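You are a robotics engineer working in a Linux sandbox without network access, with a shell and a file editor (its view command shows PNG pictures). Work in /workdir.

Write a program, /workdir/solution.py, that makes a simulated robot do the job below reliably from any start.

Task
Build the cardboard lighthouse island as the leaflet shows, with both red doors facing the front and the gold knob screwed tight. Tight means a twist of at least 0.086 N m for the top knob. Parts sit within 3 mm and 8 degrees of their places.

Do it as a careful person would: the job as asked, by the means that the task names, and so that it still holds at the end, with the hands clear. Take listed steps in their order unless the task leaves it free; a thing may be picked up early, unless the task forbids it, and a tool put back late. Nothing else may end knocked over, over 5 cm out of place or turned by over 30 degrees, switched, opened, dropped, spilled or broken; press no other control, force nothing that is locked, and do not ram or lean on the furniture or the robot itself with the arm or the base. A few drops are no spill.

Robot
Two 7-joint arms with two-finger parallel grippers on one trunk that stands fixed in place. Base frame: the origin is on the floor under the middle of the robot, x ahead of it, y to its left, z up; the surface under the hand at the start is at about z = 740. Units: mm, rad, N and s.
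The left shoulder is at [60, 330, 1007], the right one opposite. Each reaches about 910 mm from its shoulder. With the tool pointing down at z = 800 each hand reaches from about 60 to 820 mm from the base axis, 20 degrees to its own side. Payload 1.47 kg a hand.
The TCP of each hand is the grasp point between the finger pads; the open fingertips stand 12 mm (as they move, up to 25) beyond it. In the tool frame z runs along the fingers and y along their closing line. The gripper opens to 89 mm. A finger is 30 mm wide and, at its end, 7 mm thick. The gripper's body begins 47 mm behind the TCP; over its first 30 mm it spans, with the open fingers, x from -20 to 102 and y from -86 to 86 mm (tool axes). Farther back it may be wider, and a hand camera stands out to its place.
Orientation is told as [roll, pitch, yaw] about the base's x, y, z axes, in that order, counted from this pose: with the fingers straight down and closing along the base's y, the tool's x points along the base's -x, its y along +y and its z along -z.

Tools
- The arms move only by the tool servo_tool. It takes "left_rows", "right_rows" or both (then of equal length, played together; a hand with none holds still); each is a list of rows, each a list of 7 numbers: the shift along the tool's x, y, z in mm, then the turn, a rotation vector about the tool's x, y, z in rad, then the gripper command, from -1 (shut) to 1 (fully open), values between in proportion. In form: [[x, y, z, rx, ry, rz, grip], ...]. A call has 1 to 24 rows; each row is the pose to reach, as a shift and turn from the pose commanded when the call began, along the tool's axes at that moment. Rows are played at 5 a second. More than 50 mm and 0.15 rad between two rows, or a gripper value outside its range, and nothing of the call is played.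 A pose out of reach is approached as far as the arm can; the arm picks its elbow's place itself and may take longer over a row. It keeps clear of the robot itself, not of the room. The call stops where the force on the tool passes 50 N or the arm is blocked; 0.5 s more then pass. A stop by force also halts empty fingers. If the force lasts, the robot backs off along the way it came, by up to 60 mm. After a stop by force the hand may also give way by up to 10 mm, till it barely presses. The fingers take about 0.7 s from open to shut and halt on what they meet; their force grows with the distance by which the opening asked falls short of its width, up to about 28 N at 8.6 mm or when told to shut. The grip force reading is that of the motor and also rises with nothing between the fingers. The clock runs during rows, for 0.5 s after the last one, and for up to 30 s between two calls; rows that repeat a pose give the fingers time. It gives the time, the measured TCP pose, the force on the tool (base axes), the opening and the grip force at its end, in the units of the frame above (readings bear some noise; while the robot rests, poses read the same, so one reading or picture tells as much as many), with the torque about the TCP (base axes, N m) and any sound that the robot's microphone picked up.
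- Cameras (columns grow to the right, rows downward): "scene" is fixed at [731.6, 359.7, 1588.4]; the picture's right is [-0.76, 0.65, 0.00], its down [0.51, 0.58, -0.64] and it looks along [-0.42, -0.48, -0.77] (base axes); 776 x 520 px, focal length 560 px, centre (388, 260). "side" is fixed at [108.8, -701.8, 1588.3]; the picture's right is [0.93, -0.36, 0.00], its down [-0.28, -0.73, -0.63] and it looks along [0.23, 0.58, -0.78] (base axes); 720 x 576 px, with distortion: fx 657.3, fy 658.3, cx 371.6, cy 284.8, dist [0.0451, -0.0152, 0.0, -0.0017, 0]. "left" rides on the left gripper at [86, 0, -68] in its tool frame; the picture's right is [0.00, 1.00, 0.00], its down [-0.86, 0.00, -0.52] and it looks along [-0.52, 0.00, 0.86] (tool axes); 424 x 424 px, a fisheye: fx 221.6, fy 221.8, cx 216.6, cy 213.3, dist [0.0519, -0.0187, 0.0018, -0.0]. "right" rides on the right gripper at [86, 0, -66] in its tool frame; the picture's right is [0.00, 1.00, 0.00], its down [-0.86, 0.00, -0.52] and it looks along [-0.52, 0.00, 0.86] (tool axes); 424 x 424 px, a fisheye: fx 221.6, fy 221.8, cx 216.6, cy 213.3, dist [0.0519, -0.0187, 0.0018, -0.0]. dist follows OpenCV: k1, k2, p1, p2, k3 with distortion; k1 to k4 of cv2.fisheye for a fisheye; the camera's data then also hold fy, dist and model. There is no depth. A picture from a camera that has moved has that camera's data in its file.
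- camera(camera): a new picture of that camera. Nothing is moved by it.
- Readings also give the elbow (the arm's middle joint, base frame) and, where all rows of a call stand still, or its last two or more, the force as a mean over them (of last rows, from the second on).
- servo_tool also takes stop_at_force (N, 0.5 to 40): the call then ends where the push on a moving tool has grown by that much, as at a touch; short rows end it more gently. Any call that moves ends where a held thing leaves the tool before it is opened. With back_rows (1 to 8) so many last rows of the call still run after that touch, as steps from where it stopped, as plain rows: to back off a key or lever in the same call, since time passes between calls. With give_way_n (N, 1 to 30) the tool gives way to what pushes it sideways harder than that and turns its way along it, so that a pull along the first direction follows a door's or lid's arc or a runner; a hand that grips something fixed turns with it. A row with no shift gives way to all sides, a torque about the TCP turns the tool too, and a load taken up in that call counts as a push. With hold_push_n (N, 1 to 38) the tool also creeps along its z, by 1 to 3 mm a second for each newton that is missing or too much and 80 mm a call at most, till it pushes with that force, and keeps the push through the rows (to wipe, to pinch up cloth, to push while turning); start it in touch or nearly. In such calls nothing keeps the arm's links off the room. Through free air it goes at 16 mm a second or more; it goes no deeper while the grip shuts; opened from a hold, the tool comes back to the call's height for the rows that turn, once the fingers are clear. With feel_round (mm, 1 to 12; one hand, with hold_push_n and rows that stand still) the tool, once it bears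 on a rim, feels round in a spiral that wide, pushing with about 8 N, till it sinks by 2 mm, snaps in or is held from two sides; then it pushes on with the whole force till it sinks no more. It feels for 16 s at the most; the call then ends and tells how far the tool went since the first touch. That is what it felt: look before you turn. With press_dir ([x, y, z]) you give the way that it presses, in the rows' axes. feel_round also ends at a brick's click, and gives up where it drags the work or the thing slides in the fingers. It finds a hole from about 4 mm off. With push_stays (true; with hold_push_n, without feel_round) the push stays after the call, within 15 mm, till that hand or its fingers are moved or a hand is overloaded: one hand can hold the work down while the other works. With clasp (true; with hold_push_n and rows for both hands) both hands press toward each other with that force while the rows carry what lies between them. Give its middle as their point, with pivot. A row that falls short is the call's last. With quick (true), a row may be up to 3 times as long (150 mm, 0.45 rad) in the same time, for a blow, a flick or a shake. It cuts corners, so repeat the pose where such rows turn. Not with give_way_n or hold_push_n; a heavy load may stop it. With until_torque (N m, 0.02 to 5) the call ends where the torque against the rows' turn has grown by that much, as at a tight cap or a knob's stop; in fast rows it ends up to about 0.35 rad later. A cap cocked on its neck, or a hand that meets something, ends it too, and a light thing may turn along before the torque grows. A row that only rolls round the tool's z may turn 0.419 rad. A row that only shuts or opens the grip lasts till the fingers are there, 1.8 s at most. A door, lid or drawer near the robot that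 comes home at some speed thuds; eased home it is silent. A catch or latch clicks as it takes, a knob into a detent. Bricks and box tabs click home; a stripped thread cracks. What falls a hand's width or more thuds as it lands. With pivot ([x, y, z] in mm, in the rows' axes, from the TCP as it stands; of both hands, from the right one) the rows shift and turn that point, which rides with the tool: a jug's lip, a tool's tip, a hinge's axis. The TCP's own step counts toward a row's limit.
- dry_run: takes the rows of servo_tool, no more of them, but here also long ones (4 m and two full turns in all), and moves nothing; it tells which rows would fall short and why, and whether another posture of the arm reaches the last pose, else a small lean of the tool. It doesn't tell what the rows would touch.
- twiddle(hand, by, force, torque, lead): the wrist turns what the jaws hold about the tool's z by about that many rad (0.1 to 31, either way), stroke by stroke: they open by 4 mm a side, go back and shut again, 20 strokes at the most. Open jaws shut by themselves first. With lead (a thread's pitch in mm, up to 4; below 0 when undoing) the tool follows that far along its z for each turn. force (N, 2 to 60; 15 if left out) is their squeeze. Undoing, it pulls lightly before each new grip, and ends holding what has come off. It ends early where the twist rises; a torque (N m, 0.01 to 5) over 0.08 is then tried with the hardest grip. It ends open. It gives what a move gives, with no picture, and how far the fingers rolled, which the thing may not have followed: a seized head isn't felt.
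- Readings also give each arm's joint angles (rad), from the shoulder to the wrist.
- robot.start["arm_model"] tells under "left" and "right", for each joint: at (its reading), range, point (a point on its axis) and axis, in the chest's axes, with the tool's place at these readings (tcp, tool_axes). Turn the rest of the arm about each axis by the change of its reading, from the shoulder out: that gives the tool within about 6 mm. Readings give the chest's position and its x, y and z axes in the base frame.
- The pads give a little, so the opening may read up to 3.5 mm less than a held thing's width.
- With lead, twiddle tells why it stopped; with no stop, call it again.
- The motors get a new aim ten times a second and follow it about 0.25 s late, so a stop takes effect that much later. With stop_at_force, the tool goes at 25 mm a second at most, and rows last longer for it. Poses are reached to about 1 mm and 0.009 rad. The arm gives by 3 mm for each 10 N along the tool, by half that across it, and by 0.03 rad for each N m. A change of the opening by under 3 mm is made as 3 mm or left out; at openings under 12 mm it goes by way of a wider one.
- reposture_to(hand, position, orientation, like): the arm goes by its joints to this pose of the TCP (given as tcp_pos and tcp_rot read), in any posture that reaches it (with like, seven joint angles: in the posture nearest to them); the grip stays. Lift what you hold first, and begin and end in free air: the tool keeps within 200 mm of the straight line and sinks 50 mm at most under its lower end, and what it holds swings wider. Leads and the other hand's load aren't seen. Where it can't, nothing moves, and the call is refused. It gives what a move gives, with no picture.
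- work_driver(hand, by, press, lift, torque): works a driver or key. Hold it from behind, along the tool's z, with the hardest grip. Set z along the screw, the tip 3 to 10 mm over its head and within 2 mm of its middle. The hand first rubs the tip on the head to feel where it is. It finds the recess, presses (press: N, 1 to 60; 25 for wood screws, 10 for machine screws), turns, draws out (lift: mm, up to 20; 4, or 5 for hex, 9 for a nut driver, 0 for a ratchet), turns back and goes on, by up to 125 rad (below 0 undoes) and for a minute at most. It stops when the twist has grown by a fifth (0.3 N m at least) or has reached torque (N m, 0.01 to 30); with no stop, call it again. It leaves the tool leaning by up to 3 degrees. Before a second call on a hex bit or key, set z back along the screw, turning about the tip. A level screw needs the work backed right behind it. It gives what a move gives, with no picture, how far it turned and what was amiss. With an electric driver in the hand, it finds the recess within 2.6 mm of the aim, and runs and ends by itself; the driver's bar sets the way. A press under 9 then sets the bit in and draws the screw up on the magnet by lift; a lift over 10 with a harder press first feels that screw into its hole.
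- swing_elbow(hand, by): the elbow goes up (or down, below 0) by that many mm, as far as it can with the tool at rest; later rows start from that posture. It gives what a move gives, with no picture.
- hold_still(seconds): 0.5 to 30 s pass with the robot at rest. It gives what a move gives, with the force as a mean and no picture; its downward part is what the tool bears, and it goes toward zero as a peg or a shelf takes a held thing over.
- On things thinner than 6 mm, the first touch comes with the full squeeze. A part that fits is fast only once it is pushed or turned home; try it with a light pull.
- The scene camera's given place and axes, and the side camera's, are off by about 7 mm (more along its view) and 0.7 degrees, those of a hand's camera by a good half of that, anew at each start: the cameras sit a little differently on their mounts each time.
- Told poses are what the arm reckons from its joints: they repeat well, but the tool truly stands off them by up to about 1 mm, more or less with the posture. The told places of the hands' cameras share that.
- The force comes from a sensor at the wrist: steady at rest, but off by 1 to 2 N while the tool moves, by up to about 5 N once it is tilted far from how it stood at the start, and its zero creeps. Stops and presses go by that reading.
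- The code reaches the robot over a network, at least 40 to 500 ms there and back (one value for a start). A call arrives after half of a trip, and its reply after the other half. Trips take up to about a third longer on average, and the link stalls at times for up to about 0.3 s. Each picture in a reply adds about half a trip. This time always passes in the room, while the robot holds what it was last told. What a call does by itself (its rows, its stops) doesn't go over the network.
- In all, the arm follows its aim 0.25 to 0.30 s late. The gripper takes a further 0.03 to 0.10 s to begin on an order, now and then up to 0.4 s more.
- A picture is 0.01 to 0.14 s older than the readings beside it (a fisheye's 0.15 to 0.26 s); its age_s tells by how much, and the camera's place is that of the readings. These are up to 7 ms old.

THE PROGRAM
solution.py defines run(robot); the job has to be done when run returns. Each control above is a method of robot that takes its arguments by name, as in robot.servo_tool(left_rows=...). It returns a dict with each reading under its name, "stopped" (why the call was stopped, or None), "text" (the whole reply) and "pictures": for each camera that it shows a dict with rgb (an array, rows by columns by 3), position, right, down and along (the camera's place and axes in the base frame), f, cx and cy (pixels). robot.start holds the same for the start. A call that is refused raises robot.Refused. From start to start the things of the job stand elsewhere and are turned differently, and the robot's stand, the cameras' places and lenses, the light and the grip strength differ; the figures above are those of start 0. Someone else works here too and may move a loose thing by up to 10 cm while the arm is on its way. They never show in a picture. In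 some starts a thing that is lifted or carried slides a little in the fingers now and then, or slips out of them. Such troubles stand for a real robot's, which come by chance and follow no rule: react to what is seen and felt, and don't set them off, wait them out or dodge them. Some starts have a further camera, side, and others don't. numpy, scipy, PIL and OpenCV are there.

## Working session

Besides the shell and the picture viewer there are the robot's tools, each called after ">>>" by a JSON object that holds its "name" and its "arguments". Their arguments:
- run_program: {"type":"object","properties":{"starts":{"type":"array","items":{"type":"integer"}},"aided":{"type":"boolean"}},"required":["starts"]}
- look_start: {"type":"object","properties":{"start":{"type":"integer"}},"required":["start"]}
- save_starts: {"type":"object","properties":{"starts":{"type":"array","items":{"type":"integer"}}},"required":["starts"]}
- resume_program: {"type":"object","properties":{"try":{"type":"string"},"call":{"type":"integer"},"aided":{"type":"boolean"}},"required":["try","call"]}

Start 0 reads:
time_s: 0.0
left_tcp_pos: [365.6, 140.0, 1088.6]
left_tcp_rot: [0.0, 0.0, 0.0]
left_ft_force: [0.0, 0.0, 0.0]
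left_torque: [0.0, 0.0, 0.0]
left_grip_width: 88.9
left_gripper_force: 0.2
left_joint angles: [1.07, -0.44, -0.398, 2.079, -0.166, 1.473, -2.419]
left_elbow: [39.0, 411.0, 1292.9]
right_tcp_pos: [370.6, -126.0, 1099.0]
right_tcp_rot: [0.002, 0.0, 0.002]
right_ft_force: [0.0, 0.0, 0.0]
right_torque: [0.0, 0.0, 0.0]
right_grip_width: 88.9
right_gripper_force: 0.1
right_joint angles: [1.033, -0.386, -0.358, 2.016, -0.131, 1.489, -2.433]
right_elbow: [43.0, -395.0, 1297.0]
chest position: [0.1, 0.0, 1007.0]
chest axes: [[1.0, 0.0004, 0.0], [-0.0004, 1.0, 0.0], [0.0, 0.0, 1.0]]
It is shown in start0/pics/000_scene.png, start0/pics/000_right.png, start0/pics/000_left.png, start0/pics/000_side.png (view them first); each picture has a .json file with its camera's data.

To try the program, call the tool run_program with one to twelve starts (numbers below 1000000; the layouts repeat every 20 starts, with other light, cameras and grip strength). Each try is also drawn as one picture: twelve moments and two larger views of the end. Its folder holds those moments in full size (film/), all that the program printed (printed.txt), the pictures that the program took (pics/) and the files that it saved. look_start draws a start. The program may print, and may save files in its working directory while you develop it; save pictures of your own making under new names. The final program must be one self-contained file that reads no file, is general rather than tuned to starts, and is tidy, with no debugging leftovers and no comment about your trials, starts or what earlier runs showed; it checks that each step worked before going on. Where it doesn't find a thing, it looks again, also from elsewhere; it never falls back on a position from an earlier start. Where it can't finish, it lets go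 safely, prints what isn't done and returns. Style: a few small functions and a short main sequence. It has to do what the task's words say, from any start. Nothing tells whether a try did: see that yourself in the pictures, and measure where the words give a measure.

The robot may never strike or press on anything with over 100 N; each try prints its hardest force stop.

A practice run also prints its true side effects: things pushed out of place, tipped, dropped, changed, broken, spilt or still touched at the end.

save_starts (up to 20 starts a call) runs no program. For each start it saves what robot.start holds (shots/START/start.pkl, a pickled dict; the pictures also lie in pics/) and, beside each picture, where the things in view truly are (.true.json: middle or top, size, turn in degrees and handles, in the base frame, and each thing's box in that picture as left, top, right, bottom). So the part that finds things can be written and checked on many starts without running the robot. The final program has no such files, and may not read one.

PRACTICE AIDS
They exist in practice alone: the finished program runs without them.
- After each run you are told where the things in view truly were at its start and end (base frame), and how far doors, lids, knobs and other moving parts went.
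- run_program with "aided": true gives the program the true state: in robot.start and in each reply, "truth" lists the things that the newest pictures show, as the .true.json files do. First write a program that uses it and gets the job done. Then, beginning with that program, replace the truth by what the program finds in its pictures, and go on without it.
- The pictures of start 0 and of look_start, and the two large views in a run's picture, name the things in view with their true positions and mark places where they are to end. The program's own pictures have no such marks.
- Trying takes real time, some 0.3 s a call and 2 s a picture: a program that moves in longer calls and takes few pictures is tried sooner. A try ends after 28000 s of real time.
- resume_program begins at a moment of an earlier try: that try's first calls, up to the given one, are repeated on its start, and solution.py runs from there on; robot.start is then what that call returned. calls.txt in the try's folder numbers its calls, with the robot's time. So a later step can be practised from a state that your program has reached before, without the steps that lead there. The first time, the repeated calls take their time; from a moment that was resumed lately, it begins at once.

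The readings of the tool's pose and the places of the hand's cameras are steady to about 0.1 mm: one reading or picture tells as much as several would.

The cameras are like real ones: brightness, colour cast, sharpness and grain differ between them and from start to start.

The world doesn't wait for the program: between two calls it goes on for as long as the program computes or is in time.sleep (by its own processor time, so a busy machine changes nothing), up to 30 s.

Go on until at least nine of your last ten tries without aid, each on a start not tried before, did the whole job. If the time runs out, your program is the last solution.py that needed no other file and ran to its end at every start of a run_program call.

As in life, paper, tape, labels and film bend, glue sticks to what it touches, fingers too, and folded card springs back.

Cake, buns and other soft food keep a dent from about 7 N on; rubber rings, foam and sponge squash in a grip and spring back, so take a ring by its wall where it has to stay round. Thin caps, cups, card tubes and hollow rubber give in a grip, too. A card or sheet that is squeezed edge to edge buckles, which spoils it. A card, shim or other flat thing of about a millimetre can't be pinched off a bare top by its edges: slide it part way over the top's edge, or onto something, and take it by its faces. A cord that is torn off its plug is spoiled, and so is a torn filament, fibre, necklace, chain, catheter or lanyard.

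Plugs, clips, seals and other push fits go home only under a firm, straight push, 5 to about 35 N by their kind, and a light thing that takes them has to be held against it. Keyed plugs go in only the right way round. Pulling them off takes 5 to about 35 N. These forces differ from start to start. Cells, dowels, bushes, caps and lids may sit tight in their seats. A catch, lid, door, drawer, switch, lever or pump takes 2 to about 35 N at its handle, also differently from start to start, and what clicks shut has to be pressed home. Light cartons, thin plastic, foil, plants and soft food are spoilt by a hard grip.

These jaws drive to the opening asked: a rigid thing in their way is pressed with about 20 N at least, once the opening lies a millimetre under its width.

```bash
cd /workdir; ls -laR . | head -60; for f in start0/pics/*.json; do echo $f; cat $f; echo; done; nproc; python3 -c "import cv2, scipy, numpy; print(cv2.__version__, scipy.__version__, numpy.__version__)"
```

```text
.:
total 16
drwxr-xr-x  4 agent agent 4096 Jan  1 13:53 .
drwxr-xr-x 22 root  root  4096 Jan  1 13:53 ..
drwxr-xr-x  2 agent agent 4096 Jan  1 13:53 pics
drwxr-xr-x  3 agent agent 4096 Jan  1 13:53 start0

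./pics:
total 8
drwxr-xr-x 2 agent agent 4096 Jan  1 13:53 .
drwxr-xr-x 4 agent agent 4096 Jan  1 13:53 ..

./start0:
total 12
drwxr-xr-x 3 agent agent 4096 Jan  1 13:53 .
drwxr-xr-x 4 agent agent 4096 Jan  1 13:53 ..
drwxr-xr-x 2 agent agent 4096 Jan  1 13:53 pics

./start0/pics:
total 1660
drwxr-xr-x 2 agent agent   4096 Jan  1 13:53 .
drwxr-xr-x 3 agent agent   4096 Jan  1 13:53 ..
-rw-r--r-- 1 agent agent    268 Jan  1  1970 000_left.json
-rw-r--r-- 1 agent agent 295708 Jan  1  1970 000_left.png
-rw-r--r-- 1 agent agent    264 Jan  1  1970 000_right.json
-rw-r--r-- 1 agent agent 272054 Jan  1  1970 000_right.png
-rw-r--r-- 1 agent agent    194 Jan  1  1970 000_scene.json
-rw-r--r-- 1 agent agent 535061 Jan  1  1970 000_scene.png
-rw-r--r-- 1 agent agent    268 Jan  1  1970 000_side.json
-rw-r--r-- 1 agent agent 562091 Jan  1  1970 000_side.png
start0/pics/000_left.json
{"position": [278.7, 140.1, 1156.3], "right": [-0.0006, 1.0, -0.0003], "down": [0.8561, 0.0006, 0.5168], "along": [0.5168, 0.0001, -0.8561], "f": 221.6, "cx": 216.6, "cy": 213.3, "fy": 221.8, "dist": [0.0519, -0.0187, 0.0018, -0.0], "model": "fisheye", "age_s": 0.223}
start0/pics/000_right.json
{"position": [284.9, -125.9, 1166.3], "right": [-0.0029, 1.0, 0.0007], "down": [0.856, 0.0021, 0.5171], "along": [0.5171, 0.0022, -0.856], "f": 221.6, "cx": 216.6, "cy": 213.3, "fy": 221.8, "dist": [0.0519, -0.0187, 0.0018, -0.0], "model": "fisheye", "age_s": 0.2}
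start0/pics/000_scene.json
{"position": [731.6, 359.7, 1588.4], "right": [-0.756, 0.6545, 0.0], "down": [0.5054, 0.5837, -0.6355], "along": [-0.416, -0.4805, -0.7721], "f": 560.4, "cx": 388.0, "cy": 260.0, "age_s": 0.099}
start0/pics/000_side.json
{"position": [108.8, -701.8, 1588.3], "right": [0.933, -0.36, 0.0], "down": [-0.2808, -0.7277, -0.6257], "along": [0.2252, 0.5838, -0.78], "f": 657.3, "cx": 371.6, "cy": 284.8, "fy": 658.3, "dist": [0.0451, -0.0152, 0.0, -0.0017, 0], "model": "radial", "age_s": 0.081}
2
4.12.0 1.16.1 2.3.5
```

View /workdir/start0/pics/000_scene.png

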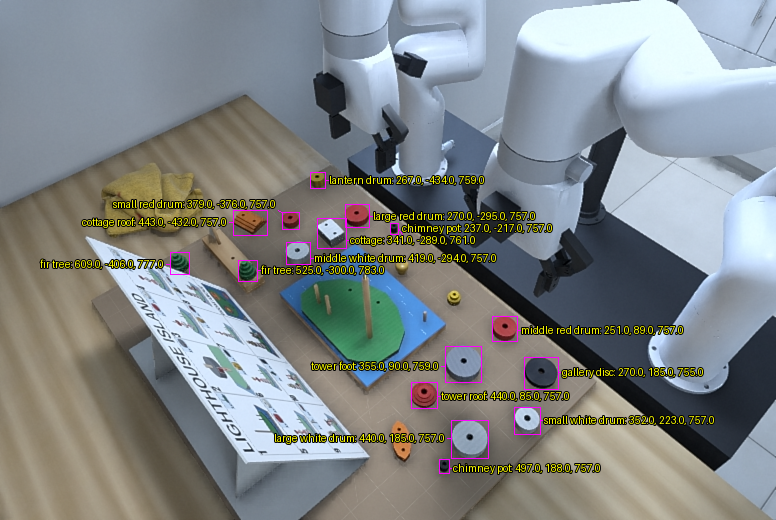

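View /workdir/start0/pics/000_right.png

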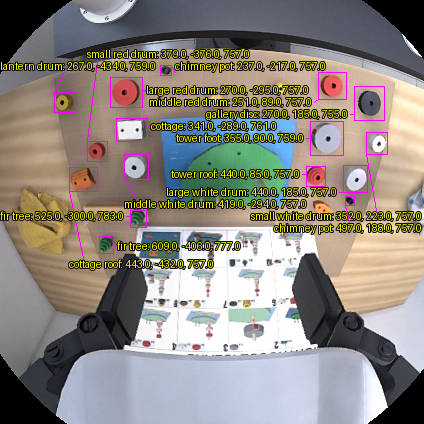

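View /workdir/start0/pics/000_left.png

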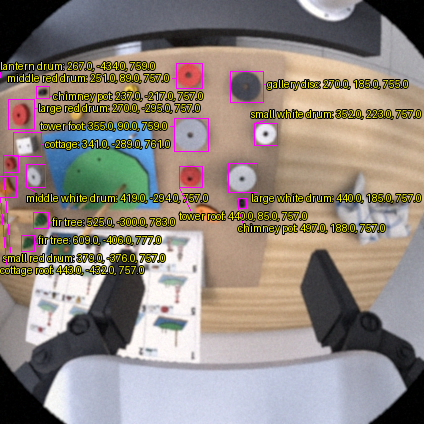

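View /workdir/start0/pics/000_side.png

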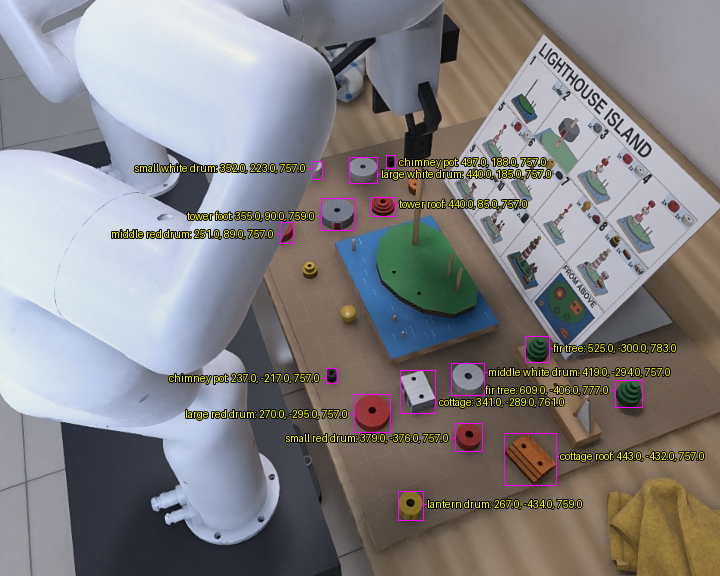

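>>> {"name": "save_starts", "arguments": {"starts": [0,1,2,3,4,5,6,7,8,9,10,11,12,13,14,15,16,17,18,19]}}

```text
shots/0: start.pkl, pics/000_scene.true.json, pics/000_right.true.json, pics/000_left.true.json, pics/000_side.true.json
shots/1: start.pkl, pics/000_scene.true.json, pics/000_right.true.json, pics/000_left.true.json, pics/000_side.true.json
shots/2: start.pkl, pics/000_scene.true.json, pics/000_right.true.json, pics/000_left.true.json, pics/000_side.true.json
shots/3: start.pkl, pics/000_scene.true.json, pics/000_right.true.json, pics/000_left.true.json, pics/000_side.true.json
shots/4: start.pkl, pics/000_scene.true.json, pics/000_right.true.json, pics/000_left.true.json, pics/000_side.true.json
shots/5: start.pkl, pics/000_scene.true.json, pics/000_right.true.json, pics/000_left.true.json, pics/000_side.true.json
shots/6: start.pkl, pics/000_scene.true.json, pics/000_right.true.json, pics/000_left.true.json, pics/000_side.true.json
shots/7: start.pkl, pics/000_scene.true.json, pics/000_right.true.json, pics/000_left.true.json, pics/000_side.true.json
shots/8: start.pkl, pics/000_scene.true.json, pics/000_right.true.json, pics/000_left.true.json, pics/000_side.true.json
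shots/9: start.pkl, pics/000_scene.true.json, pics/000_right.true.json, pics/000_left.true.json, pics/000_side.true.json
shots/10: start.pkl, pics/000_scene.true.json, pics/000_right.true.json, pics/000_left.true.json, pics/000_side.true.json
shots/11: start.pkl, pics/000_scene.true.json, pics/000_right.true.json, pics/000_left.true.json, pics/000_side.true.json
shots/12: start.pkl, pics/000_scene.true.json, pics/000_right.true.json, pics/000_left.true.json, pics/000_side.true.json
shots/13: start.pkl, pics/000_scene.true.json, pics/000_right.true.json, pics/000_left.true.json, pics/000_side.true.json
shots/14: start.pkl, pics/000_scene.true.json, pics/000_right.true.json, pics/000_left.true.json, pics/000_side.true.json
shots/15: start.pkl, pics/000_scene.true.json, pics/000_right.true.json, pics/000_left.true.json, pics/000_side.true.json
shots/16: start.pkl, pics/000_scene.true.json, pics/000_right.true.json, pics/000_left.true.json, pics/000_side.true.json
shots/17: start.pkl, pics/000_scene.true.json, pics/000_right.true.json, pics/000_left.true.json, pics/000_side.true.json
shots/18: start.pkl, pics/000_scene.true.json, pics/000_right.true.json, pics/000_left.true.json, pics/000_side.true.json
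shots/19: start.pkl, pics/000_scene.true.json, pics/000_right.true.json, pics/000_left.true.json, pics/000_side.true.json
```

```bash
cd /workdir; ls -R shots/0; cat shots/0/pics/000_scene.true.json; echo; python3 -c "
import pickle
d=pickle.load(open('shots/0/start.pkl','rb'))
for k,v in d.items():
    if k=='pictures':
        for c,p in v.items(): print(c,{a:(b.shape if hasattr(b,'shape') and b.ndim>1 else b) for a,b in p.items()})
    else: print(k,v)
"
```

```text
shots/0:
pics
start.pkl

shots/0/pics:
000_left.json
000_left.png
000_left.true.json
000_right.json
000_right.png
000_right.true.json
000_scene.json
000_scene.png
000_scene.true.json
000_side.json
000_side.png
000_side.true.json
{"time_s": 0.0, "things": [{"name": "tower foot", "centre": [355.0, 90.0, 759.0], "size": [58.0, 58.0, 20.0], "yaw": -20.0, "tilt": 0, "foot_top_z": [749.0, 769.0], "box": [445, 346, 481, 382]}, {"name": "large white drum", "centre": [440.0, 185.0, 757.0], "size": [53.0, 53.0, 16.0], "yaw": -90.0, "tilt": 0, "foot_top_z": [749.0, 765.0], "box": [451, 420, 488, 458]}, {"name": "large red drum", "centre": [270.0, -295.0, 757.0], "size": [49.0, 49.0, 16.0], "yaw": -90.0, "tilt": 0, "foot_top_z": [749.0, 765.0], "box": [345, 204, 369, 227]}, {"name": "middle white drum", "centre": [419.0, -294.0, 757.0], "size": [45.0, 45.0, 16.0], "yaw": 101.0, "tilt": 0, "foot_top_z": [749.0, 765.0], "box": [286, 242, 310, 264]}, {"name": "middle red drum", "centre": [251.0, 89.0, 757.0], "size": [41.0, 41.0, 16.0], "yaw": -180.0, "tilt": 0, "foot_top_z": [749.0, 765.0], "box": [492, 316, 517, 341]}, {"name": "small white drum", "centre": [352.0, 223.0, 757.0], "size": [37.0, 37.0, 16.0], "yaw": -13.0, "tilt": 0, "foot_top_z": [749.0, 765.0], "box": [514, 407, 540, 434]}, {"name": "small red drum",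 "centre": [379.0, -376.0, 757.0], "size": [33.0, 33.0, 16.0], "yaw": 125.0, "tilt": 0, "foot_top_z": [749.0, 765.0], "box": [282, 212, 299, 229]}, {"name": "gallery disc", "centre": [270.0, 185.0, 755.0], "size": [52.0, 52.0, 12.0], "yaw": -90.0, "tilt": 0, "foot_top_z": [749.0, 761.0], "box": [524, 357, 558, 389]}, {"name": "lantern drum", "centre": [267.0, -434.0, 759.0], "size": [30.0, 30.0, 20.0], "yaw": -111.0, "tilt": 0, "foot_top_z": [749.0, 769.0], "box": [310, 172, 325, 188]}, {"name": "tower roof", "centre": [440.0, 85.0, 757.0], "size": [42.0, 42.0, 16.0], "yaw": -90.0, "tilt": 0, "foot_top_z": [749.0, 765.0], "box": [411, 382, 437, 408]}, {"name": "cottage", "centre": [341.0, -289.0, 761.0], "size": [48.0, 34.0, 24.0], "yaw": -92.0, "tilt": 0, "foot_top_z": [749.0, 773.0], "box": [317, 218, 346, 248]}, {"name": "cottage roof", "centre": [443.0, -432.0, 757.0], "size": [54.0, 42.0, 16.0], "yaw": -75.0, "tilt": 0, "foot_top_z": [749.0, 765.0], "box": [233, 210, 267, 235]}, {"name": "chimney pot", "centre": [497.0, 188.0, 757.0], "size": [15.0, 15.0, 16.0], "yaw": -171.0, "tilt": 0, "foot_top_z": [749.0, 765.0], "box": [439, 459, 449, 473]}, {"name": "chimney pot", "centre": [237.0, -217.0, 757.0], "size": [15.0, 15.0, 16.0], "yaw": -67.0, "tilt": 0, "foot_top_z": [749.0, 765.0], "box": [390, 223, 398, 234]}, {"name": "fir tree", "centre": [525.0, -300.0, 783.0], "size": [32.0, 32.0, 56.0], "yaw": -90.0, "tilt": 0, "foot_top_z": [755.0, 811.0], "box": [238, 260, 257, 281]}, {"name": "fir tree", "centre": [609.0, -406.0, 777.0], "size": [32.0, 32.0, 56.0], "yaw": 12.0, "tilt": 0, "foot_top_z": [749.0, 805.0], "box": [170, 252, 189, 274]}]}
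stopped None
text time_s: 0.0
left_tcp_pos: [365.6, 140.0, 1088.6]
left_tcp_rot: [0.0, 0.0, 0.0]
left_ft_force: [0.0, 0.0, 0.0]
left_torque: [0.0, 0.0, 0.0]
left_grip_width: 88.9
left_gripper_force: 0.2
left_joint angles: [1.07, -0.44, -0.398, 2.079, -0.166, 1.473, -2.419]
left_elbow: [39.0, 411.0, 1292.9]
right_tcp_pos: [370.6, -126.0, 1099.0]
right_tcp_rot: [0.002, 0.0, 0.002]
right_ft_force: [0.0, 0.0, 0.0]
right_torque: [0.0, 0.0, 0.0]
right_grip_width: 88.9
right_gripper_force: 0.1
right_joint angles: [1.033, -0.386, -0.358, 2.016, -0.131, 1.489, -2.433]
right_elbow: [43.0, -395.0, 1297.0]
chest position: [0.1, 0.0, 1007.0]
chest axes: [[1.0, 0.0004, 0.0], [-0.0004, 1.0, 0.0], [0.0, 0.0, 1.0]]
time_s 0.0
left_tcp_pos [365.6, 140.0, 1088.6]
left_tcp_rot [0.0, 0.0, 0.0]
left_ft_force [0.0, 0.0, 0.0]
left_torque [0.0, 0.0, 0.0]
left_grip_width 88.9
left_gripper_force 0.2
left_joint angles [1.07, -0.44, -0.398, 2.079, -0.166, 1.473, -2.419]
left_elbow [39.0, 411.0, 1292.9]
right_tcp_pos [370.6, -126.0, 1099.0]
right_tcp_rot [0.002, 0.0, 0.002]
right_ft_force [0.0, 0.0, 0.0]
right_torque [0.0, 0.0, 0.0]
right_grip_width 88.9
right_gripper_force 0.1
right_joint angles [1.033, -0.386, -0.358, 2.016, -0.131, 1.489, -2.433]
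right_elbow [43.0, -395.0, 1297.0]
chest position [0.1, 0.0, 1007.0]
chest axes [[1.0, 0.0004, 0.0], [-0.0004, 1.0, 0.0], [0.0, 0.0, 1.0]]
scene {'position': array([ 731.6,  359.7, 1588.4]), 'right': array([-0.756 ,  0.6545,  0.    ]), 'down': array([ 0.5054,  0.5837, -0.6355]), 'along': array([-0.416 , -0.4805, -0.7721]), 'f': 560.4, 'cx': 388.0, 'cy': 260.0, 'age_s': 0.099, 'rgb': (520, 776, 3)}
right {'position': array([ 284.9, -125.9, 1166.3]), 'right': array([-2.9e-03,  1.0e+00,  7.0e-04]), 'down': array([0.856 , 0.0021, 0.5171]), 'along': array([ 0.5171,  0.0022, -0.856 ]), 'f': 221.6, 'cx': 216.6, 'cy': 213.3, 'fy': 221.8, 'dist': array([ 0.0519, -0.0187,  0.0018, -0.    ]), 'model': 'fisheye', 'age_s': 0.2, 'rgb': (424, 424, 3)}
left {'position': array([ 278.7,  140.1, 1156.3]), 'right': array([-6.e-04,  1.e+00, -3.e-04]), 'down': array([8.561e-01, 6.000e-04, 5.168e-01]), 'along': array([ 5.168e-01,  1.000e-04, -8.561e-01]), 'f': 221.6, 'cx': 216.6, 'cy': 213.3, 'fy': 221.8, 'dist': array([ 0.0519, -0.0187,  0.0018, -0.    ]), 'model': 'fisheye', 'age_s': 0.223, 'rgb': (424, 424, 3)}
side {'position': array([ 108.8, -701.8, 1588.3]), 'right': array([ 0.933, -0.36 ,  0.   ]), 'down': array([-0.2808, -0.7277, -0.6257]), 'along': array([ 0.2252,  0.5838, -0.78  ]), 'f': 657.3, 'cx': 371.6, 'cy': 284.8, 'fy': 658.3, 'dist': array([ 0.0451, -0.0152,  0.    , -0.0017,  0.    ]), 'model': 'radial', 'age_s': 0.081, 'rgb': (576, 720, 3)}
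arm_model {'left': {'at': [1.07006, -0.4393, -0.39828, 2.07869, -0.16633, 1.47376, -2.4192], 'range': [[-3.05433, 3.05433], [-2.02458, 2.05949], [-3.05433, 3.05433], [-0.05236, 3.15905], [-3.05433, 3.05433], [-1.65806, 3.10669], [-3.05433, 3.05433]], 'point': [[60.0, 330.0, 0.0], [60.0, 330.0, 0.0], [0.2, 439.3, 265.2], [39.1, 410.7, 285.8], [308.8, 189.9, 328.4], [308.8, 189.9, 328.4], [365.8, 139.7, 231.3]], 'axis': [[0.0, 0.0, -1.0], [0.8773, 0.48, 0.0], [0.2042, -0.3731, -0.9051], [0.6401, 0.7504, -0.165], [-0.7465, 0.6582, 0.0976], [0.6613, 0.7501, -0.0002], [0.0007, -0.0003, 1.0]], 'slides': [False, False, False, False, False, False, False], 'tcp': [365.7, 139.8, 81.5], 'tool_axes': [[-1.0, 0.0002, 0.0007], [0.0002, 1.0, 0.0003], [-0.0007, 0.0003, -1.0]]}, 'right': {'at': [1.03376, -0.38519, -0.35832, 2.01568, -0.13142, 1.48911, -2.43316], 'range': [[-3.05433, 3.05433], [-2.02458, 2.05949], [-3.05433, 3.05433], [-0.05236, 3.15905], [-3.05433, 3.05433], [-1.65806, 3.10669], [-3.05433, 3.05433]], 'point': [[60.0, -330.0, 0.0], [60.0, -330.0, 0.0], [3.7, -424.6, 271.5], [42.8, -394.9, 290.0], [313.0, -175.9, 338.8], [313.0, -175.9, 338.8], [370.5, -126.2, 241.8]], 'axis': [[0.0, 0.0, 1.0], [-0.8593, 0.5115, 0.0], [-0.1922, -0.3229, 0.9267], [-0.6384, 0.7583, 0.1318], [0.7555, 0.6501, -0.0812], [-0.6522, 0.758, 0.0012], [-0.0005, 0.0011, -1.0]], 'slides': [False, False, False, False, False, False, False], 'tcp': [370.5, -126.1, 92.0], 'tool_axes': [[-1.0, -0.0021, 0.0005], [-0.0021, 1.0, 0.0011], [-0.0005, 0.0011, -1.0]]}}
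```

```bash
cd /workdir; mkdir -p v; python3 -c "
import pickle,cv2,numpy as np
for s in range(20):
    d=pickle.load(open(f'shots/{s}/start.pkl','rb'))
    print(s,list(d['pictures']),d['left_tcp_pos'],d['right_tcp_pos'],d['left_tcp_rot'],d['right_tcp_rot'],d['pictures']['scene']['position'],d['pictures']['scene']['rgb'].shape,d['pictures']['left']['rgb'].shape, d['pictures']['left']['f'], d['pictures']['left'].get('model'))
for k in range(2):
  ims=[]
  for s in range(k*10,k*10+10):
    d=pickle.load(open(f'shots/{s}/start.pkl','rb'))
    ims.append(cv2.resize(d['pictures']['scene']['rgb'][:,:,::-1],(776,520)))
  cv2.imwrite(f'v/scenes{k}a.png',np.vstack([np.hstack(ims[i:i+2]) for i in (0,2,4)]))
  cv2.imwrite(f'v/scenes{k}b.png',np.vstack([np.hstack(ims[i:i+2]) for i in (6,8)]))
"
```

```text
0 ['scene', 'right', 'left', 'side'] [365.6, 140.0, 1088.6] [370.6, -126.0, 1099.0] [0.0, 0.0, 0.0] [0.002, 0.0, 0.002] [ 731.6  359.7 1588.4] (520, 776, 3) (424, 424, 3) 221.6 fisheye
1 ['scene', 'right', 'left', 'side'] [438.8, 149.1, 1012.6] [438.8, -146.9, 1053.7] [0.0, -0.002, 0.0] [0.0, -0.002, 0.0] [1105.9  373.2 1428.3] (520, 776, 3) (424, 424, 3) 221.6 fisheye
2 ['scene', 'right', 'left', 'side'] [360.3, 290.2, 1096.7] [381.1, -89.9, 1090.0] [0.0, 0.0, 0.0] [-0.002, -0.001, -0.002] [ 842.9  538.8 1461.2] (520, 776, 3) (424, 424, 3) 221.6 fisheye
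3 ['scene', 'right', 'left', 'side'] [417.1, 201.3, 1033.1] [376.0, -109.0, 1078.7] [0.004, 0.0, 0.002] [0.0, 0.002, 0.0] [-145.9  431.9 1551.9] (520, 776, 3) (424, 424, 3) 221.6 fisheye
4 ['scene', 'right', 'left', 'side'] [438.3, 271.8, 1012.6] [382.5, -83.6, 1083.7] [0.0, -0.002, -0.002] [0.002, 0.0, 0.002] [ 969.5  430.2 1509.4] (520, 776, 3) (424, 424, 3) 221.6 fisheye
5 ['scene', 'right', 'left', 'side'] [445.7, 126.6, 1010.9] [531.9, -218.2, 997.5] [0.0, 0.0, 0.004] [0.0, 0.0, 0.001] [ 901.7  170.9 1484.6] (520, 776, 3) (424, 424, 3) 221.6 fisheye
6 ['scene', 'right', 'left', 'side'] [402.9, 228.0, 1042.2] [429.2, -174.0, 1004.2] [0.0, 0.002, 0.002] [-0.002, 0.0, 0.0] [ 604.8  506.4 1636.3] (520, 776, 3) (424, 424, 3) 221.6 fisheye
7 ['scene', 'right', 'left', 'side'] [426.2, 179.3, 1025.4] [432.7, -166.0, 1028.7] [-0.002, 0.0, 0.002] [-0.002, 0.0, 0.0] [ 951.1  408.9 1546.5] (520, 776, 3) (424, 424, 3) 221.6 fisheye
8 ['scene', 'right', 'left', 'side'] [394.6, 242.0, 1068.9] [387.3, -56.5, 1059.7] [0.002, -0.002, 0.002] [0.0, 0.0, 0.0] [ 871.8 -593.7 1401.6] (520, 776, 3) (424, 424, 3) 221.6 fisheye
9 ['scene', 'right', 'left', 'side'] [380.1, 92.8, 1091.7] [400.9, -232.9, 1090.1] [0.0, 0.0, 0.0] [-0.004, -0.002, 0.002] [ 584.1 -704.2 1613.8] (520, 776, 3) (424, 424, 3) 221.6 fisheye
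10 ['scene', 'right', 'left', 'side'] [405.8, 222.6, 1070.1] [438.1, -148.3, 1066.3] [0.0, 0.0, 0.002] [0.0, -0.002, 0.0] [ 871.5  408.7 1357.8] (520, 776, 3) (424, 424, 3) 221.6 fisheye
11 ['scene', 'right', 'left', 'side'] [495.8, 439.7, 1066.7] [458.4, -64.2, 1021.2] [0.0, 0.0, 0.0] [0.0, 0.0, 0.0] [ 944.  -570.4 1906.9] (520, 776, 3) (424, 424, 3) 221.6 fisheye
12 ['scene', 'right', 'left', 'side'] [431.6, 168.4, 1010.2] [421.2, -191.9, 1085.5] [0.0, -0.002, 0.002] [0.0, -0.002, 0.001] [-166.6  332.5 1457.4] (520, 776, 3) (424, 424, 3) 221.6 fisheye
13 ['scene', 'right', 'left', 'side'] [427.5, 177.4, 1077.9] [447.6, -117.2, 1037.1] [0.0, 0.0, 0.0] [0.0, 0.0, 0.0] [ 944.8   15.  1569.8] (520, 776, 3) (424, 424, 3) 221.6 fisheye
14 ['scene', 'right', 'left', 'side'] [558.4, 336.9, 1030.7] [441.5, -137.9, 1027.4] [0.0, -0.002, 0.0] [0.0, 0.0, 0.0] [ 114.  453. 1593.] (520, 776, 3) (424, 424, 3) 221.6 fisheye
15 ['scene', 'right', 'left', 'side'] [392.4, 244.7, 1085.1] [441.1, -140.5, 1000.2] [-0.002, 0.0, 0.002] [0.0, -0.002, 0.001] [ 143.  1011.1 1512.2] (520, 776, 3) (424, 424, 3) 221.6 fisheye
16 ['scene', 'right', 'left', 'side'] [387.9, 252.4, 1073.3] [429.5, -172.9, 1074.6] [0.0, 0.0, 0.0] [-0.002, -0.004, 0.002] [ 775.9  679.3 1899.8] (520, 776, 3) (424, 424, 3) 221.6 fisheye
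17 ['scene', 'right', 'left', 'side'] [399.5, 233.2, 1100.6] [363.8, -144.2, 1093.1] [0.0, 0.002, 0.003] [-0.002, 0.002, 0.0] [ 977.3  142.1 1602.2] (520, 776, 3) (424, 424, 3) 221.6 fisheye
18 ['scene', 'right', 'left', 'side'] [439.9, 144.0, 1032.2] [446.4, -267.7, 1036.1] [-0.002, 0.0, 0.002] [0.0, 0.0, 0.0] [ 772.4  729.1 1839.7] (520, 776, 3) (424, 424, 3) 221.6 fisheye
19 ['scene', 'right', 'left', 'side'] [551.4, 359.4, 1003.7] [446.9, -121.5, 1006.1] [0.0, -0.002, 0.0] [0.0, 0.0, -0.002] [  12.4  409.  1619.4] (520, 776, 3) (424, 424, 3) 221.6 fisheye
```

View /workdir/v/scenes0a.png

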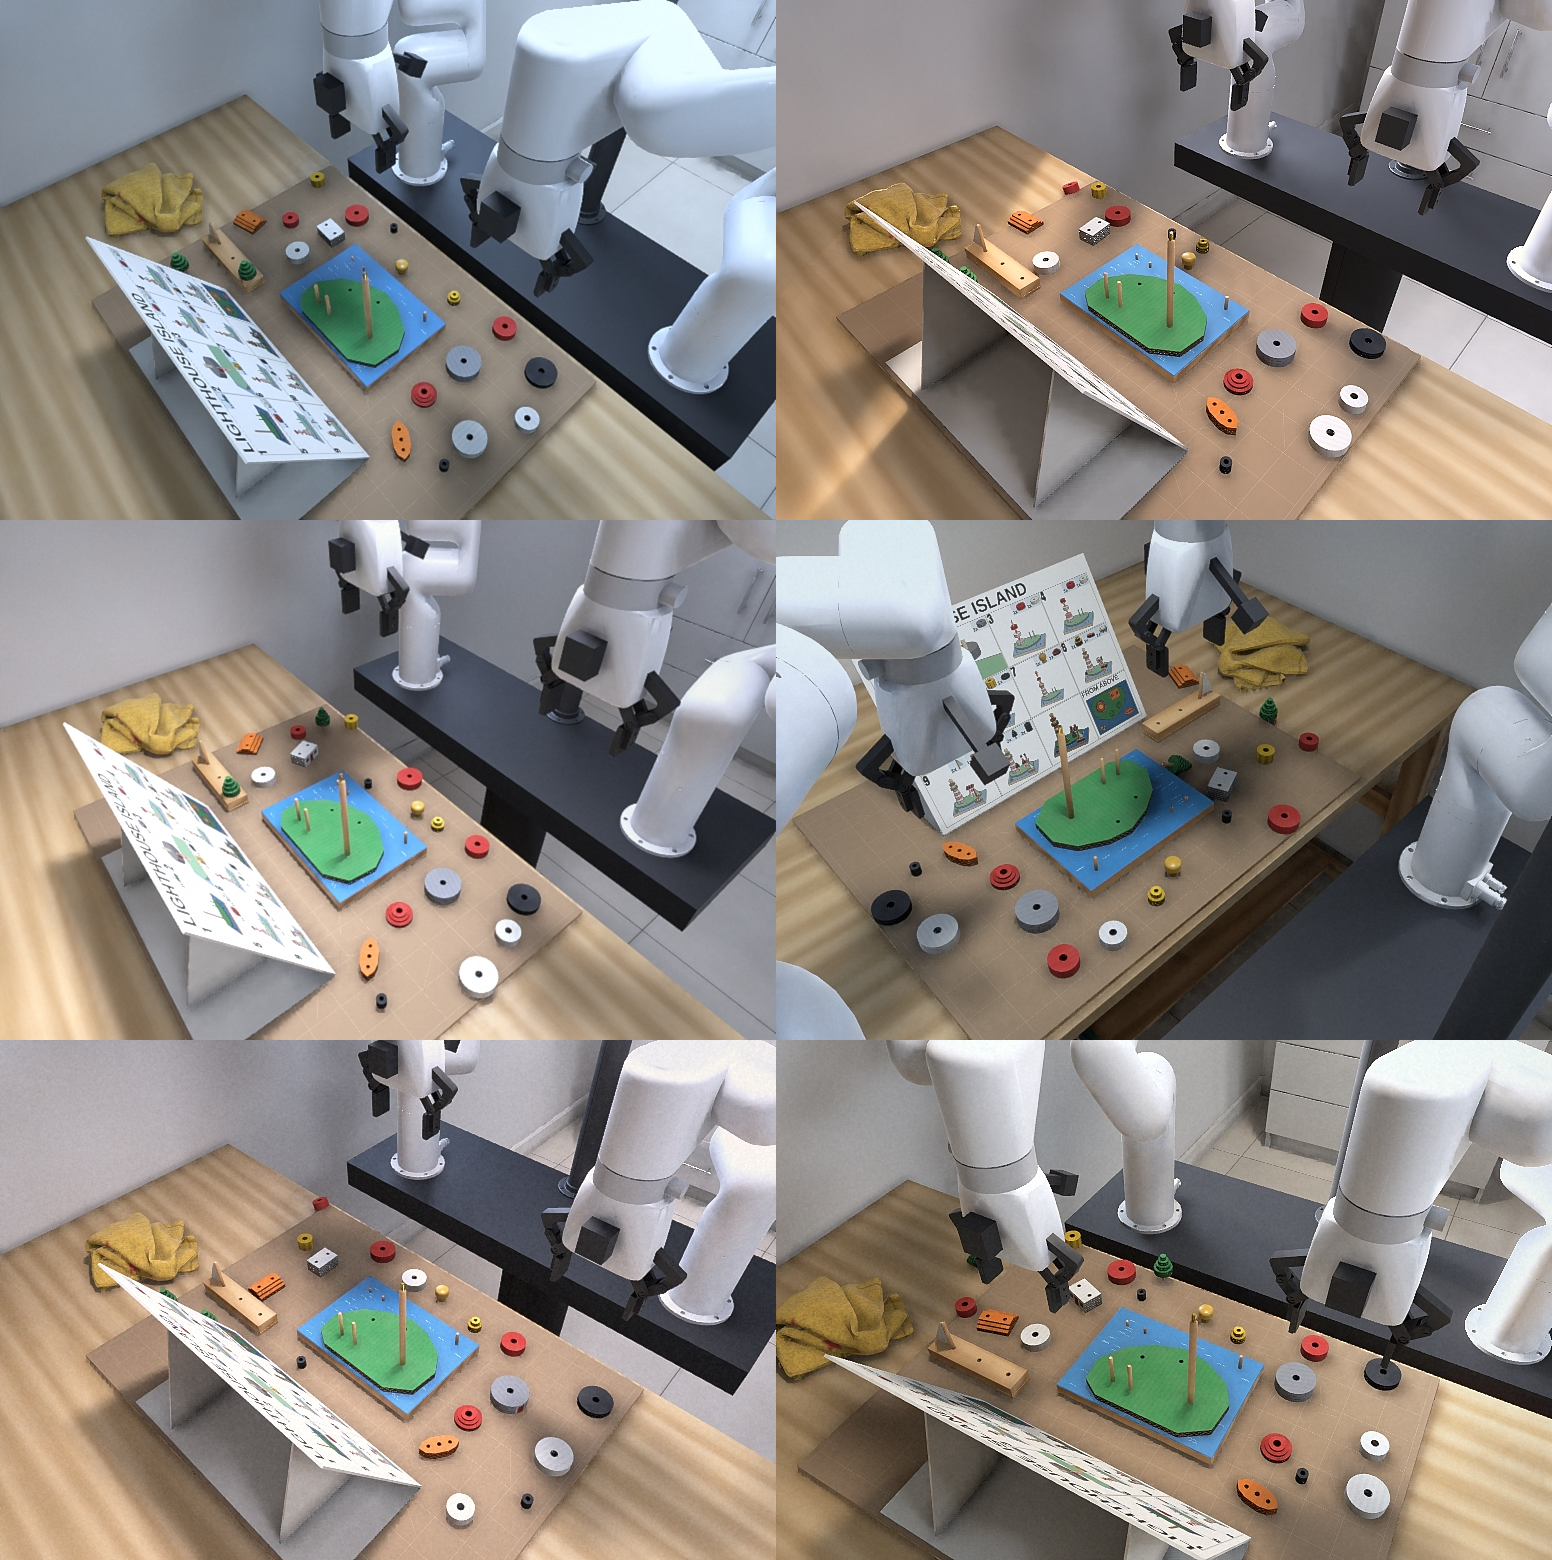

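```bash
cd /workdir; python3 -c "
import json,glob,collections
D=collections.defaultdict(list)
for s in range(20):
    seen={}
    for f in glob.glob(f'shots/{s}/pics/*.true.json'):
        for t in json.load(open(f))['things']:
            seen[(t['name'],tuple(t.get('centre',t.get('top',[]))))]=t
    for (n,c),t in seen.items(): D[n].append((s,t))
for n,l in D.items():
    print(n,l[0][1]['size'],set(k for _,t in l for k in t))
    print('   ',' | '.join(f\"{s}:{int(t['centre'][0])},{int(t['centre'][1])},{int(t['centre'][2])} y{int(t['yaw'])}\"+(f' T{t[\"tilt\"]}' if t['tilt'] else '') for s,t in l))
"
```

```text
tower foot [58.0, 58.0, 20.0] {'centre', 'yaw', 'tilt', 'size', 'name', 'box', 'foot_top_z'}
    0:355,90,759 y-20 | 1:555,90,759 y-20 | 2:455,190,759 y-20 | 3:405,140,759 y-20 | 4:467,208,759 y162 | 5:327,69,759 y-162 | 6:555,140,759 y-20 | 7:465,118,759 y-171 | 8:475,230,759 y21 | 9:397,97,759 y-98 | 10:344,215,759 y40 | 11:418,287,759 y-99 | 12:547,51,759 y-94 | 13:408,98,759 y76 | 14:505,140,759 y-20 | 15:505,190,759 y-20 | 16:505,140,759 y-20 | 17:440,210,759 y171 | 18:505,90,759 y-20 | 19:455,190,759 y-20
large white drum [53.0, 53.0, 16.0] {'centre', 'yaw', 'tilt', 'size', 'name', 'box', 'foot_top_z'}
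    0:440,185,757 y-90 | 1:633,227,757 y21 | 2:519,332,757 y-45 | 3:468,255,757 y-95 | 4:512,314,757 y74 | 5:452,211,757 y93 | 6:650,214,757 y152 | 7:523,210,757 y-64 | 8:512,338,757 y-96 | 9:499,103,757 y-176 | 10:366,88,757 y79 | 11:490,335,757 y-90 | 12:540,135,757 y-90 | 13:490,185,757 y-90 | 14:622,114,757 y87 | 15:606,307,757 y110 | 16:701,287,757 y3 | 17:462,333,757 y104 | 18:611,211,757 y-55 | 19:603,334,757 y63
large red drum [49.0, 49.0, 16.0] {'centre', 'yaw', 'tilt', 'size', 'name', 'box', 'foot_top_z'}
    0:270,-295,757 y-90 | 1:479,-328,757 y-77 | 2:332,-38,757 y107 | 3:283,-238,757 y-137 | 4:353,-166,757 y-58 | 5:245,-280,757 y101 | 6:460,-212,757 y-78 | 7:345,-254,757 y-7 | 8:278,-54,757 y-140 | 9:295,-330,757 y-179 | 10:232,-287,757 y-110 | 11:279,-180,757 y-57 | 12:383,-317,757 y-14 | 13:278,-295,757 y-77 | 14:374,-232,757 y-99 | 15:432,-173,757 y-173 | 16:382,-94,757 y15 | 17:327,-222,757 y-164 | 18:376,-268,757 y-153 | 19:392,-243,757 y-53
middle white drum [45.0, 45.0, 16.0] {'centre', 'yaw', 'tilt', 'size', 'name', 'box', 'foot_top_z'}
    0:419,-294,757 y101 | 1:663,-317,757 y89 | 2:552,-218,757 y-161 | 3:476,-268,757 y163 | 4:373,-68,757 y-85 | 5:439,-318,757 y94 | 6:642,-279,757 y68 | 7:548,-234,757 y83 | 8:313,-225,757 y-86 | 9:490,-345,757 y-90 | 10:439,-295,757 y-90 | 11:490,-145,757 y-90 | 12:565,-326,757 y-4 | 13:490,-295,757 y-90 | 14:607,-231,757 y43 | 15:590,-195,757 y-90 | 16:566,-226,757 y176 | 17:546,-170,757 y-99 | 18:590,-295,757 y-90 | 19:540,-195,757 y-90
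middle red drum [41.0, 41.0, 16.0] {'centre', 'yaw', 'tilt', 'size', 'name', 'box', 'foot_top_z'}
    0:251,89,757 y-180 | 1:455,95,757 y35 | 2:352,165,757 y19 | 3:320,162,757 y-15 | 4:378,154,757 y119 | 5:250,72,757 y21 | 6:459,167,757 y48 | 7:385,79,757 y16 | 8:320,185,757 y-90 | 9:320,35,757 y-90 | 10:271,117,757 y0 | 11:315,225,757 y90 | 12:368,70,757 y-148 | 13:363,239,757 y98 | 14:420,135,757 y-90 | 15:395,164,757 y-87 | 16:410,171,757 y-4 | 17:561,176,757 y-26 | 18:420,85,757 y-90 | 19:358,147,757 y-14
small white drum [37.0, 37.0, 16.0] {'centre', 'yaw', 'tilt', 'size', 'name', 'box', 'foot_top_z'}
    0:352,223,757 y-13 | 1:560,221,757 y-16 | 2:436,311,757 y-58 | 3:305,91,757 y78 | 4:662,265,757 y-7 | 5:377,199,757 y-22 | 6:574,232,757 y-152 | 7:544,129,757 y126 | 8:600,334,757 y15 | 9:562,181,757 y121 | 10:252,36,757 y151 | 11:422,367,757 y-13 | 12:632,115,757 y-38 | 13:405,185,757 y-90 | 14:400,69,757 y50 | 15:478,323,757 y-175 | 16:497,218,757 y161 | 17:621,311,757 y71 | 18:505,185,757 y-90 | 19:619,258,757 y91
small red drum [33.0, 33.0, 16.0] {'centre', 'yaw', 'tilt', 'size', 'name', 'box', 'foot_top_z'}
    0:379,-376,757 y125 | 1:473,-473,754 y3 T24 | 2:424,-300,757 y-15 | 3:370,-414,757 y-139 | 4:325,-375,753 y34 T22 | 5:441,-460,757 y-180 | 6:445,-391,757 y117 | 7:418,-361,757 y176 | 8:394,-374,754 y164 T24 | 9:377,-478,757 y106 | 10:255,-381,757 y-63 | 11:380,-221,757 y-138 | 12:485,-522,754 y78 T26 | 13:405,-359,757 y47 | 14:582,-420,756 y-13 T34 | 15:493,-371,755 y80 T28 | 16:426,-365,757 y41 | 17:455,-295,757 y-90 | 18:679,-477,753 y-167 T20 | 19:681,-290,757 y-14
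gallery disc [52.0, 52.0, 12.0] {'centre', 'yaw', 'tilt', 'size', 'name', 'box', 'foot_top_z'}
    0:270,185,755 y-90 | 1:449,185,755 y135 | 2:370,285,755 y-90 | 3:552,278,755 y-76 | 4:388,311,755 y-17 | 5:248,177,755 y64 | 6:480,268,755 y127 | 7:370,235,755 y-90 | 8:309,278,755 y158 | 9:442,179,755 y-111 | 10:249,210,755 y-116 | 11:328,347,755 y135 | 12:364,169,755 y7 | 13:297,150,755 y-4 | 14:413,209,755 y-173 | 15:420,285,755 y-90 | 16:420,235,755 y-90 | 17:357,292,755 y55 | 18:398,182,755 y-164 | 19:347,250,755 y16
lantern drum [30.0, 30.0, 20.0] {'centre', 'yaw', 'tilt', 'size', 'name', 'box', 'foot_top_z'}
    0:267,-434,759 y-111 | 1:445,-419,759 y167 | 2:314,-258,759 y-131 | 3:400,-333,759 y-86 | 4:436,-298,759 y84 | 5:215,-404,759 y-64 | 6:541,-406,759 y-154 | 7:494,-377,759 y-28 | 8:330,-364,759 y-64 | 9:280,-513,759 y-85 | 10:288,-443,759 y166 | 11:409,-328,755 y32 T21 | 12:324,-411,759 y-156 | 13:292,-439,759 y-179 | 14:546,-340,759 y-7 | 15:393,-262,759 y7 | 16:557,-428,755 y28 T21 | 17:541,-348,759 y176 | 18:452,-462,759 y-166 | 19:495,-373,756 y-44 T29
tower roof [42.0, 42.0, 16.0] {'centre', 'yaw', 'tilt', 'size', 'name', 'box', 'foot_top_z'}
    0:440,85,757 y-90 | 1:640,85,757 y-90 | 2:540,185,757 y-90 | 3:490,135,757 y-90 | 4:540,185,757 y-90 | 5:440,85,757 y-90 | 6:640,135,757 y-90 | 7:621,275,757 y111 | 8:412,319,757 y-48 | 9:362,178,757 y89 | 10:440,85,757 y-90 | 11:551,226,757 y77 | 12:470,141,757 y-60 | 13:513,74,757 y75 | 14:519,272,757 y-163 | 15:602,201,757 y175 | 16:398,93,757 y-133 | 17:625,174,757 y-2 | 18:606,69,757 y42 | 19:540,185,757 y-90
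cottage [48.0, 34.0, 24.0] {'centre', 'yaw', 'tilt', 'size', 'name', 'box', 'foot_top_z'}
    0:341,-289,761 y-92 | 1:546,-320,761 y7 | 2:454,-226,761 y-154 | 3:399,-224,761 y114 | 4:455,-227,761 y2 | 5:327,-301,761 y69 | 6:573,-272,761 y56 | 7:438,-219,761 y20 | 8:415,-193,761 y-116 | 9:391,-325,761 y140 | 10:367,-299,761 y-23 | 11:405,-150,761 y-110 | 12:482,-335,761 y67 | 13:429,-277,761 y-67 | 14:467,-278,761 y161 | 15:505,-200,761 y-110 | 16:482,-221,761 y0 | 17:458,-215,761 y-81 | 18:489,-318,761 y-53 | 19:470,-181,761 y26
cottage roof [54.0, 42.0, 16.0] {'centre', 'yaw', 'tilt', 'size', 'name', 'box', 'foot_top_z'}
    0:443,-432,757 y-75 | 1:611,-445,757 y94 | 2:524,-330,757 y46 | 3:661,-400,757 y-22 | 4:565,-261,757 y178 | 5:440,-395,757 y-75 | 6:625,-413,757 y-41 | 7:696,-350,757 y-47 | 8:511,-277,757 y-66 | 9:430,-409,757 y169 | 10:424,-459,757 y101 | 11:290,-323,755 y-105 T14 | 12:482,-440,757 y-178 | 13:385,-474,755 y50 T13 | 14:508,-406,757 y-7 | 15:606,-272,757 y-128 | 16:748,-320,757 y171 | 17:440,-371,755 y-4 T20 | 18:576,-414,757 y62 | 19:366,-344,757 y117
chimney pot [15.0, 15.0, 16.0] {'centre', 'yaw', 'tilt', 'size', 'name', 'box', 'foot_top_z'}
    0:497,188,757 y-171 | 0:237,-217,757 y-67 | 1:758,154,757 y-58 | 1:450,-213,757 y-2 | 2:645,276,757 y147 | 2:403,-77,757 y75 | 3:588,220,757 y116 | 3:348,-179,757 y165 | 4:593,324,757 y-6 | 4:640,-78,757 y121 | 5:465,130,757 y64 | 5:277,-221,757 y93 | 6:741,285,757 y156 | 6:443,-149,757 y19 | 7:382,287,757 y-92 | 7:640,-207,757 y32 | 8:466,162,757 y-52 | 8:287,-127,757 y-134 | 9:330,-14,757 y74 | 9:346,-261,757 y-14 | 10:539,148,757 y104 | 10:264,-225,757 y-24 | 11:593,141,757 y-81 | 11:350,-52,757 y-86 | 12:599,187,757 y-7 | 12:352,-232,757 y54 | 13:532,236,757 y-117 | 13:298,-197,757 y-42 | 14:567,179,757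 y48 | 14:420,-145,757 y-90 | 15:693,124,757 y148 | 15:381,-97,757 y-124 | 16:644,221,757 y-132 | 16:411,-169,757 y-31 | 17:631,90,757 y89 | 17:369,-160,757 y75 | 18:670,148,757 y123 | 18:445,-187,757 y-117 | 19:465,331,757 y7 | 19:389,-72,757 y-138
fir tree [32.0, 32.0, 56.0] {'centre', 'yaw', 'tilt', 'size', 'name', 'box', 'foot_top_z'}
    0:525,-300,783 y-90 | 0:609,-406,777 y12 | 1:794,-354,777 y5 | 1:799,-430,777 y-163 | 2:625,-200,783 y-90 | 2:370,-284,777 y-23 | 3:481,-201,765 y-29 T114 | 3:465,-418,768 y17 | 4:699,-246,777 y-168 | 4:717,-341,777 y-7 | 5:220,-211,777 y28 | 5:337,-522,756 y-81 T114 | 6:497,-288,777 y56 | 6:812,-376,777 y-115 | 7:539,-297,777 y112 | 7:625,-305,783 y-90 | 8:577,-164,777 y9 T1 | 8:433,-272,777 y-2 | 9:575,-350,783 y-90 | 9:307,-454,777 y-174 | 10:477,-290,767 y-59 T64 | 10:587,-381,777 y-93 | 11:584,-34,765 y14 T114 | 11:529,-371,756 y-5 T113 | 12:555,-376,765 y-57 T114 | 12:367,-497,777 y-163 | 13:604,-221,765 y-138 T114 | 13:478,-421,777 y177 | 14:675,-250,783 y-90 | 14:626,-352,777 y106 | 15:657,-153,766 y62 T71 | 15:498,-265,777 y13 | 16:638,-219,777 y103 | 16:732,-377,777 y80 | 17:625,-200,783 y-90 | 17:689,-298,777 y50 | 18:675,-300,783 y-90 | 18:751,-469,768 y95 | 19:625,-200,783 y-90 | 19:476,-314,777 y-15
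```

>>> {"name": "look_start", "arguments": {"start": 3}}

```text
time_s: 0.0
left_tcp_pos: [417.1, 201.3, 1033.1]
left_tcp_rot: [0.004, 0.0, 0.002]
left_ft_force: [0.0, 0.0, 0.0]
left_torque: [0.0, 0.0, 0.0]
left_grip_width: 88.9
left_gripper_force: 0.1
left_joint angles: [1.466, -0.595, -0.878, 2.164, -0.456, 1.405, -2.377]
left_elbow: [86.0, 469.9, 1268.9]
right_tcp_pos: [376.0, -109.0, 1078.7]
right_tcp_rot: [0.0, 0.002, 0.0]
right_ft_force: [0.0, 0.0, 0.0]
right_torque: [0.0, 0.0, 0.0]
right_grip_width: 88.9
right_gripper_force: 0.0
right_joint angles: [0.986, -0.332, -0.312, 2.037, -0.099, 1.424, -2.436]
right_elbow: [46.8, -378.9, 1299.9]
chest position: [0.0, -0.1, 1007.0]
chest axes: [[1.0, 0.0004, 0.0], [-0.0004, 1.0, 0.0], [0.0, 0.0, 1.0]]
pictures: runs/002_start3/pics/000_scene.png, runs/002_start3/pics/000_right.png, runs/002_start3/pics/000_left.png, runs/002_start3/pics/000_side.png
```

View /workdir/runs/002_start3/pics/000_scene.png

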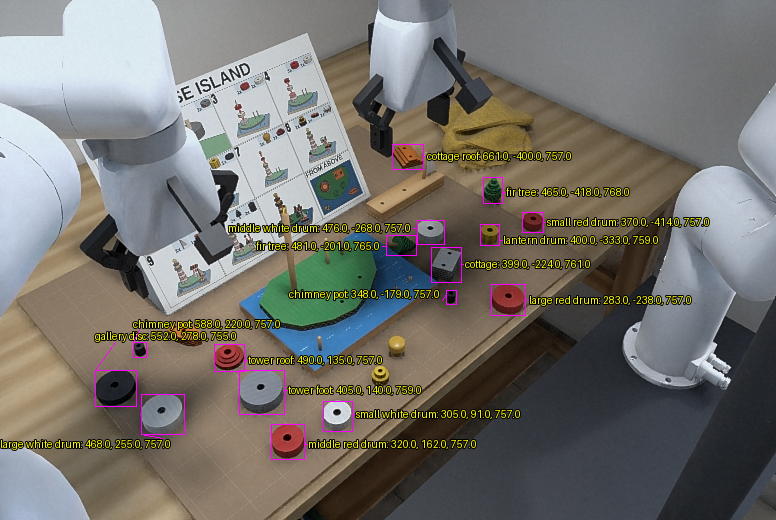

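```bash
cd /workdir; python3 -c "
import pickle,cv2,numpy as np
for k,ss in enumerate([(6,7,8,9),(10,11,12,13),(14,15,16,17)]):
  ims=[]
  for s in ss:
    d=pickle.load(open(f'shots/{s}/start.pkl','rb'))
    ims.append(d['pictures']['side']['rgb'][:,:,::-1])
  cv2.imwrite(f'v/sides{k}.png',np.vstack([np.hstack(ims[i:i+2]) for i in (0,2)]))
"
```

```text
(no output)
```

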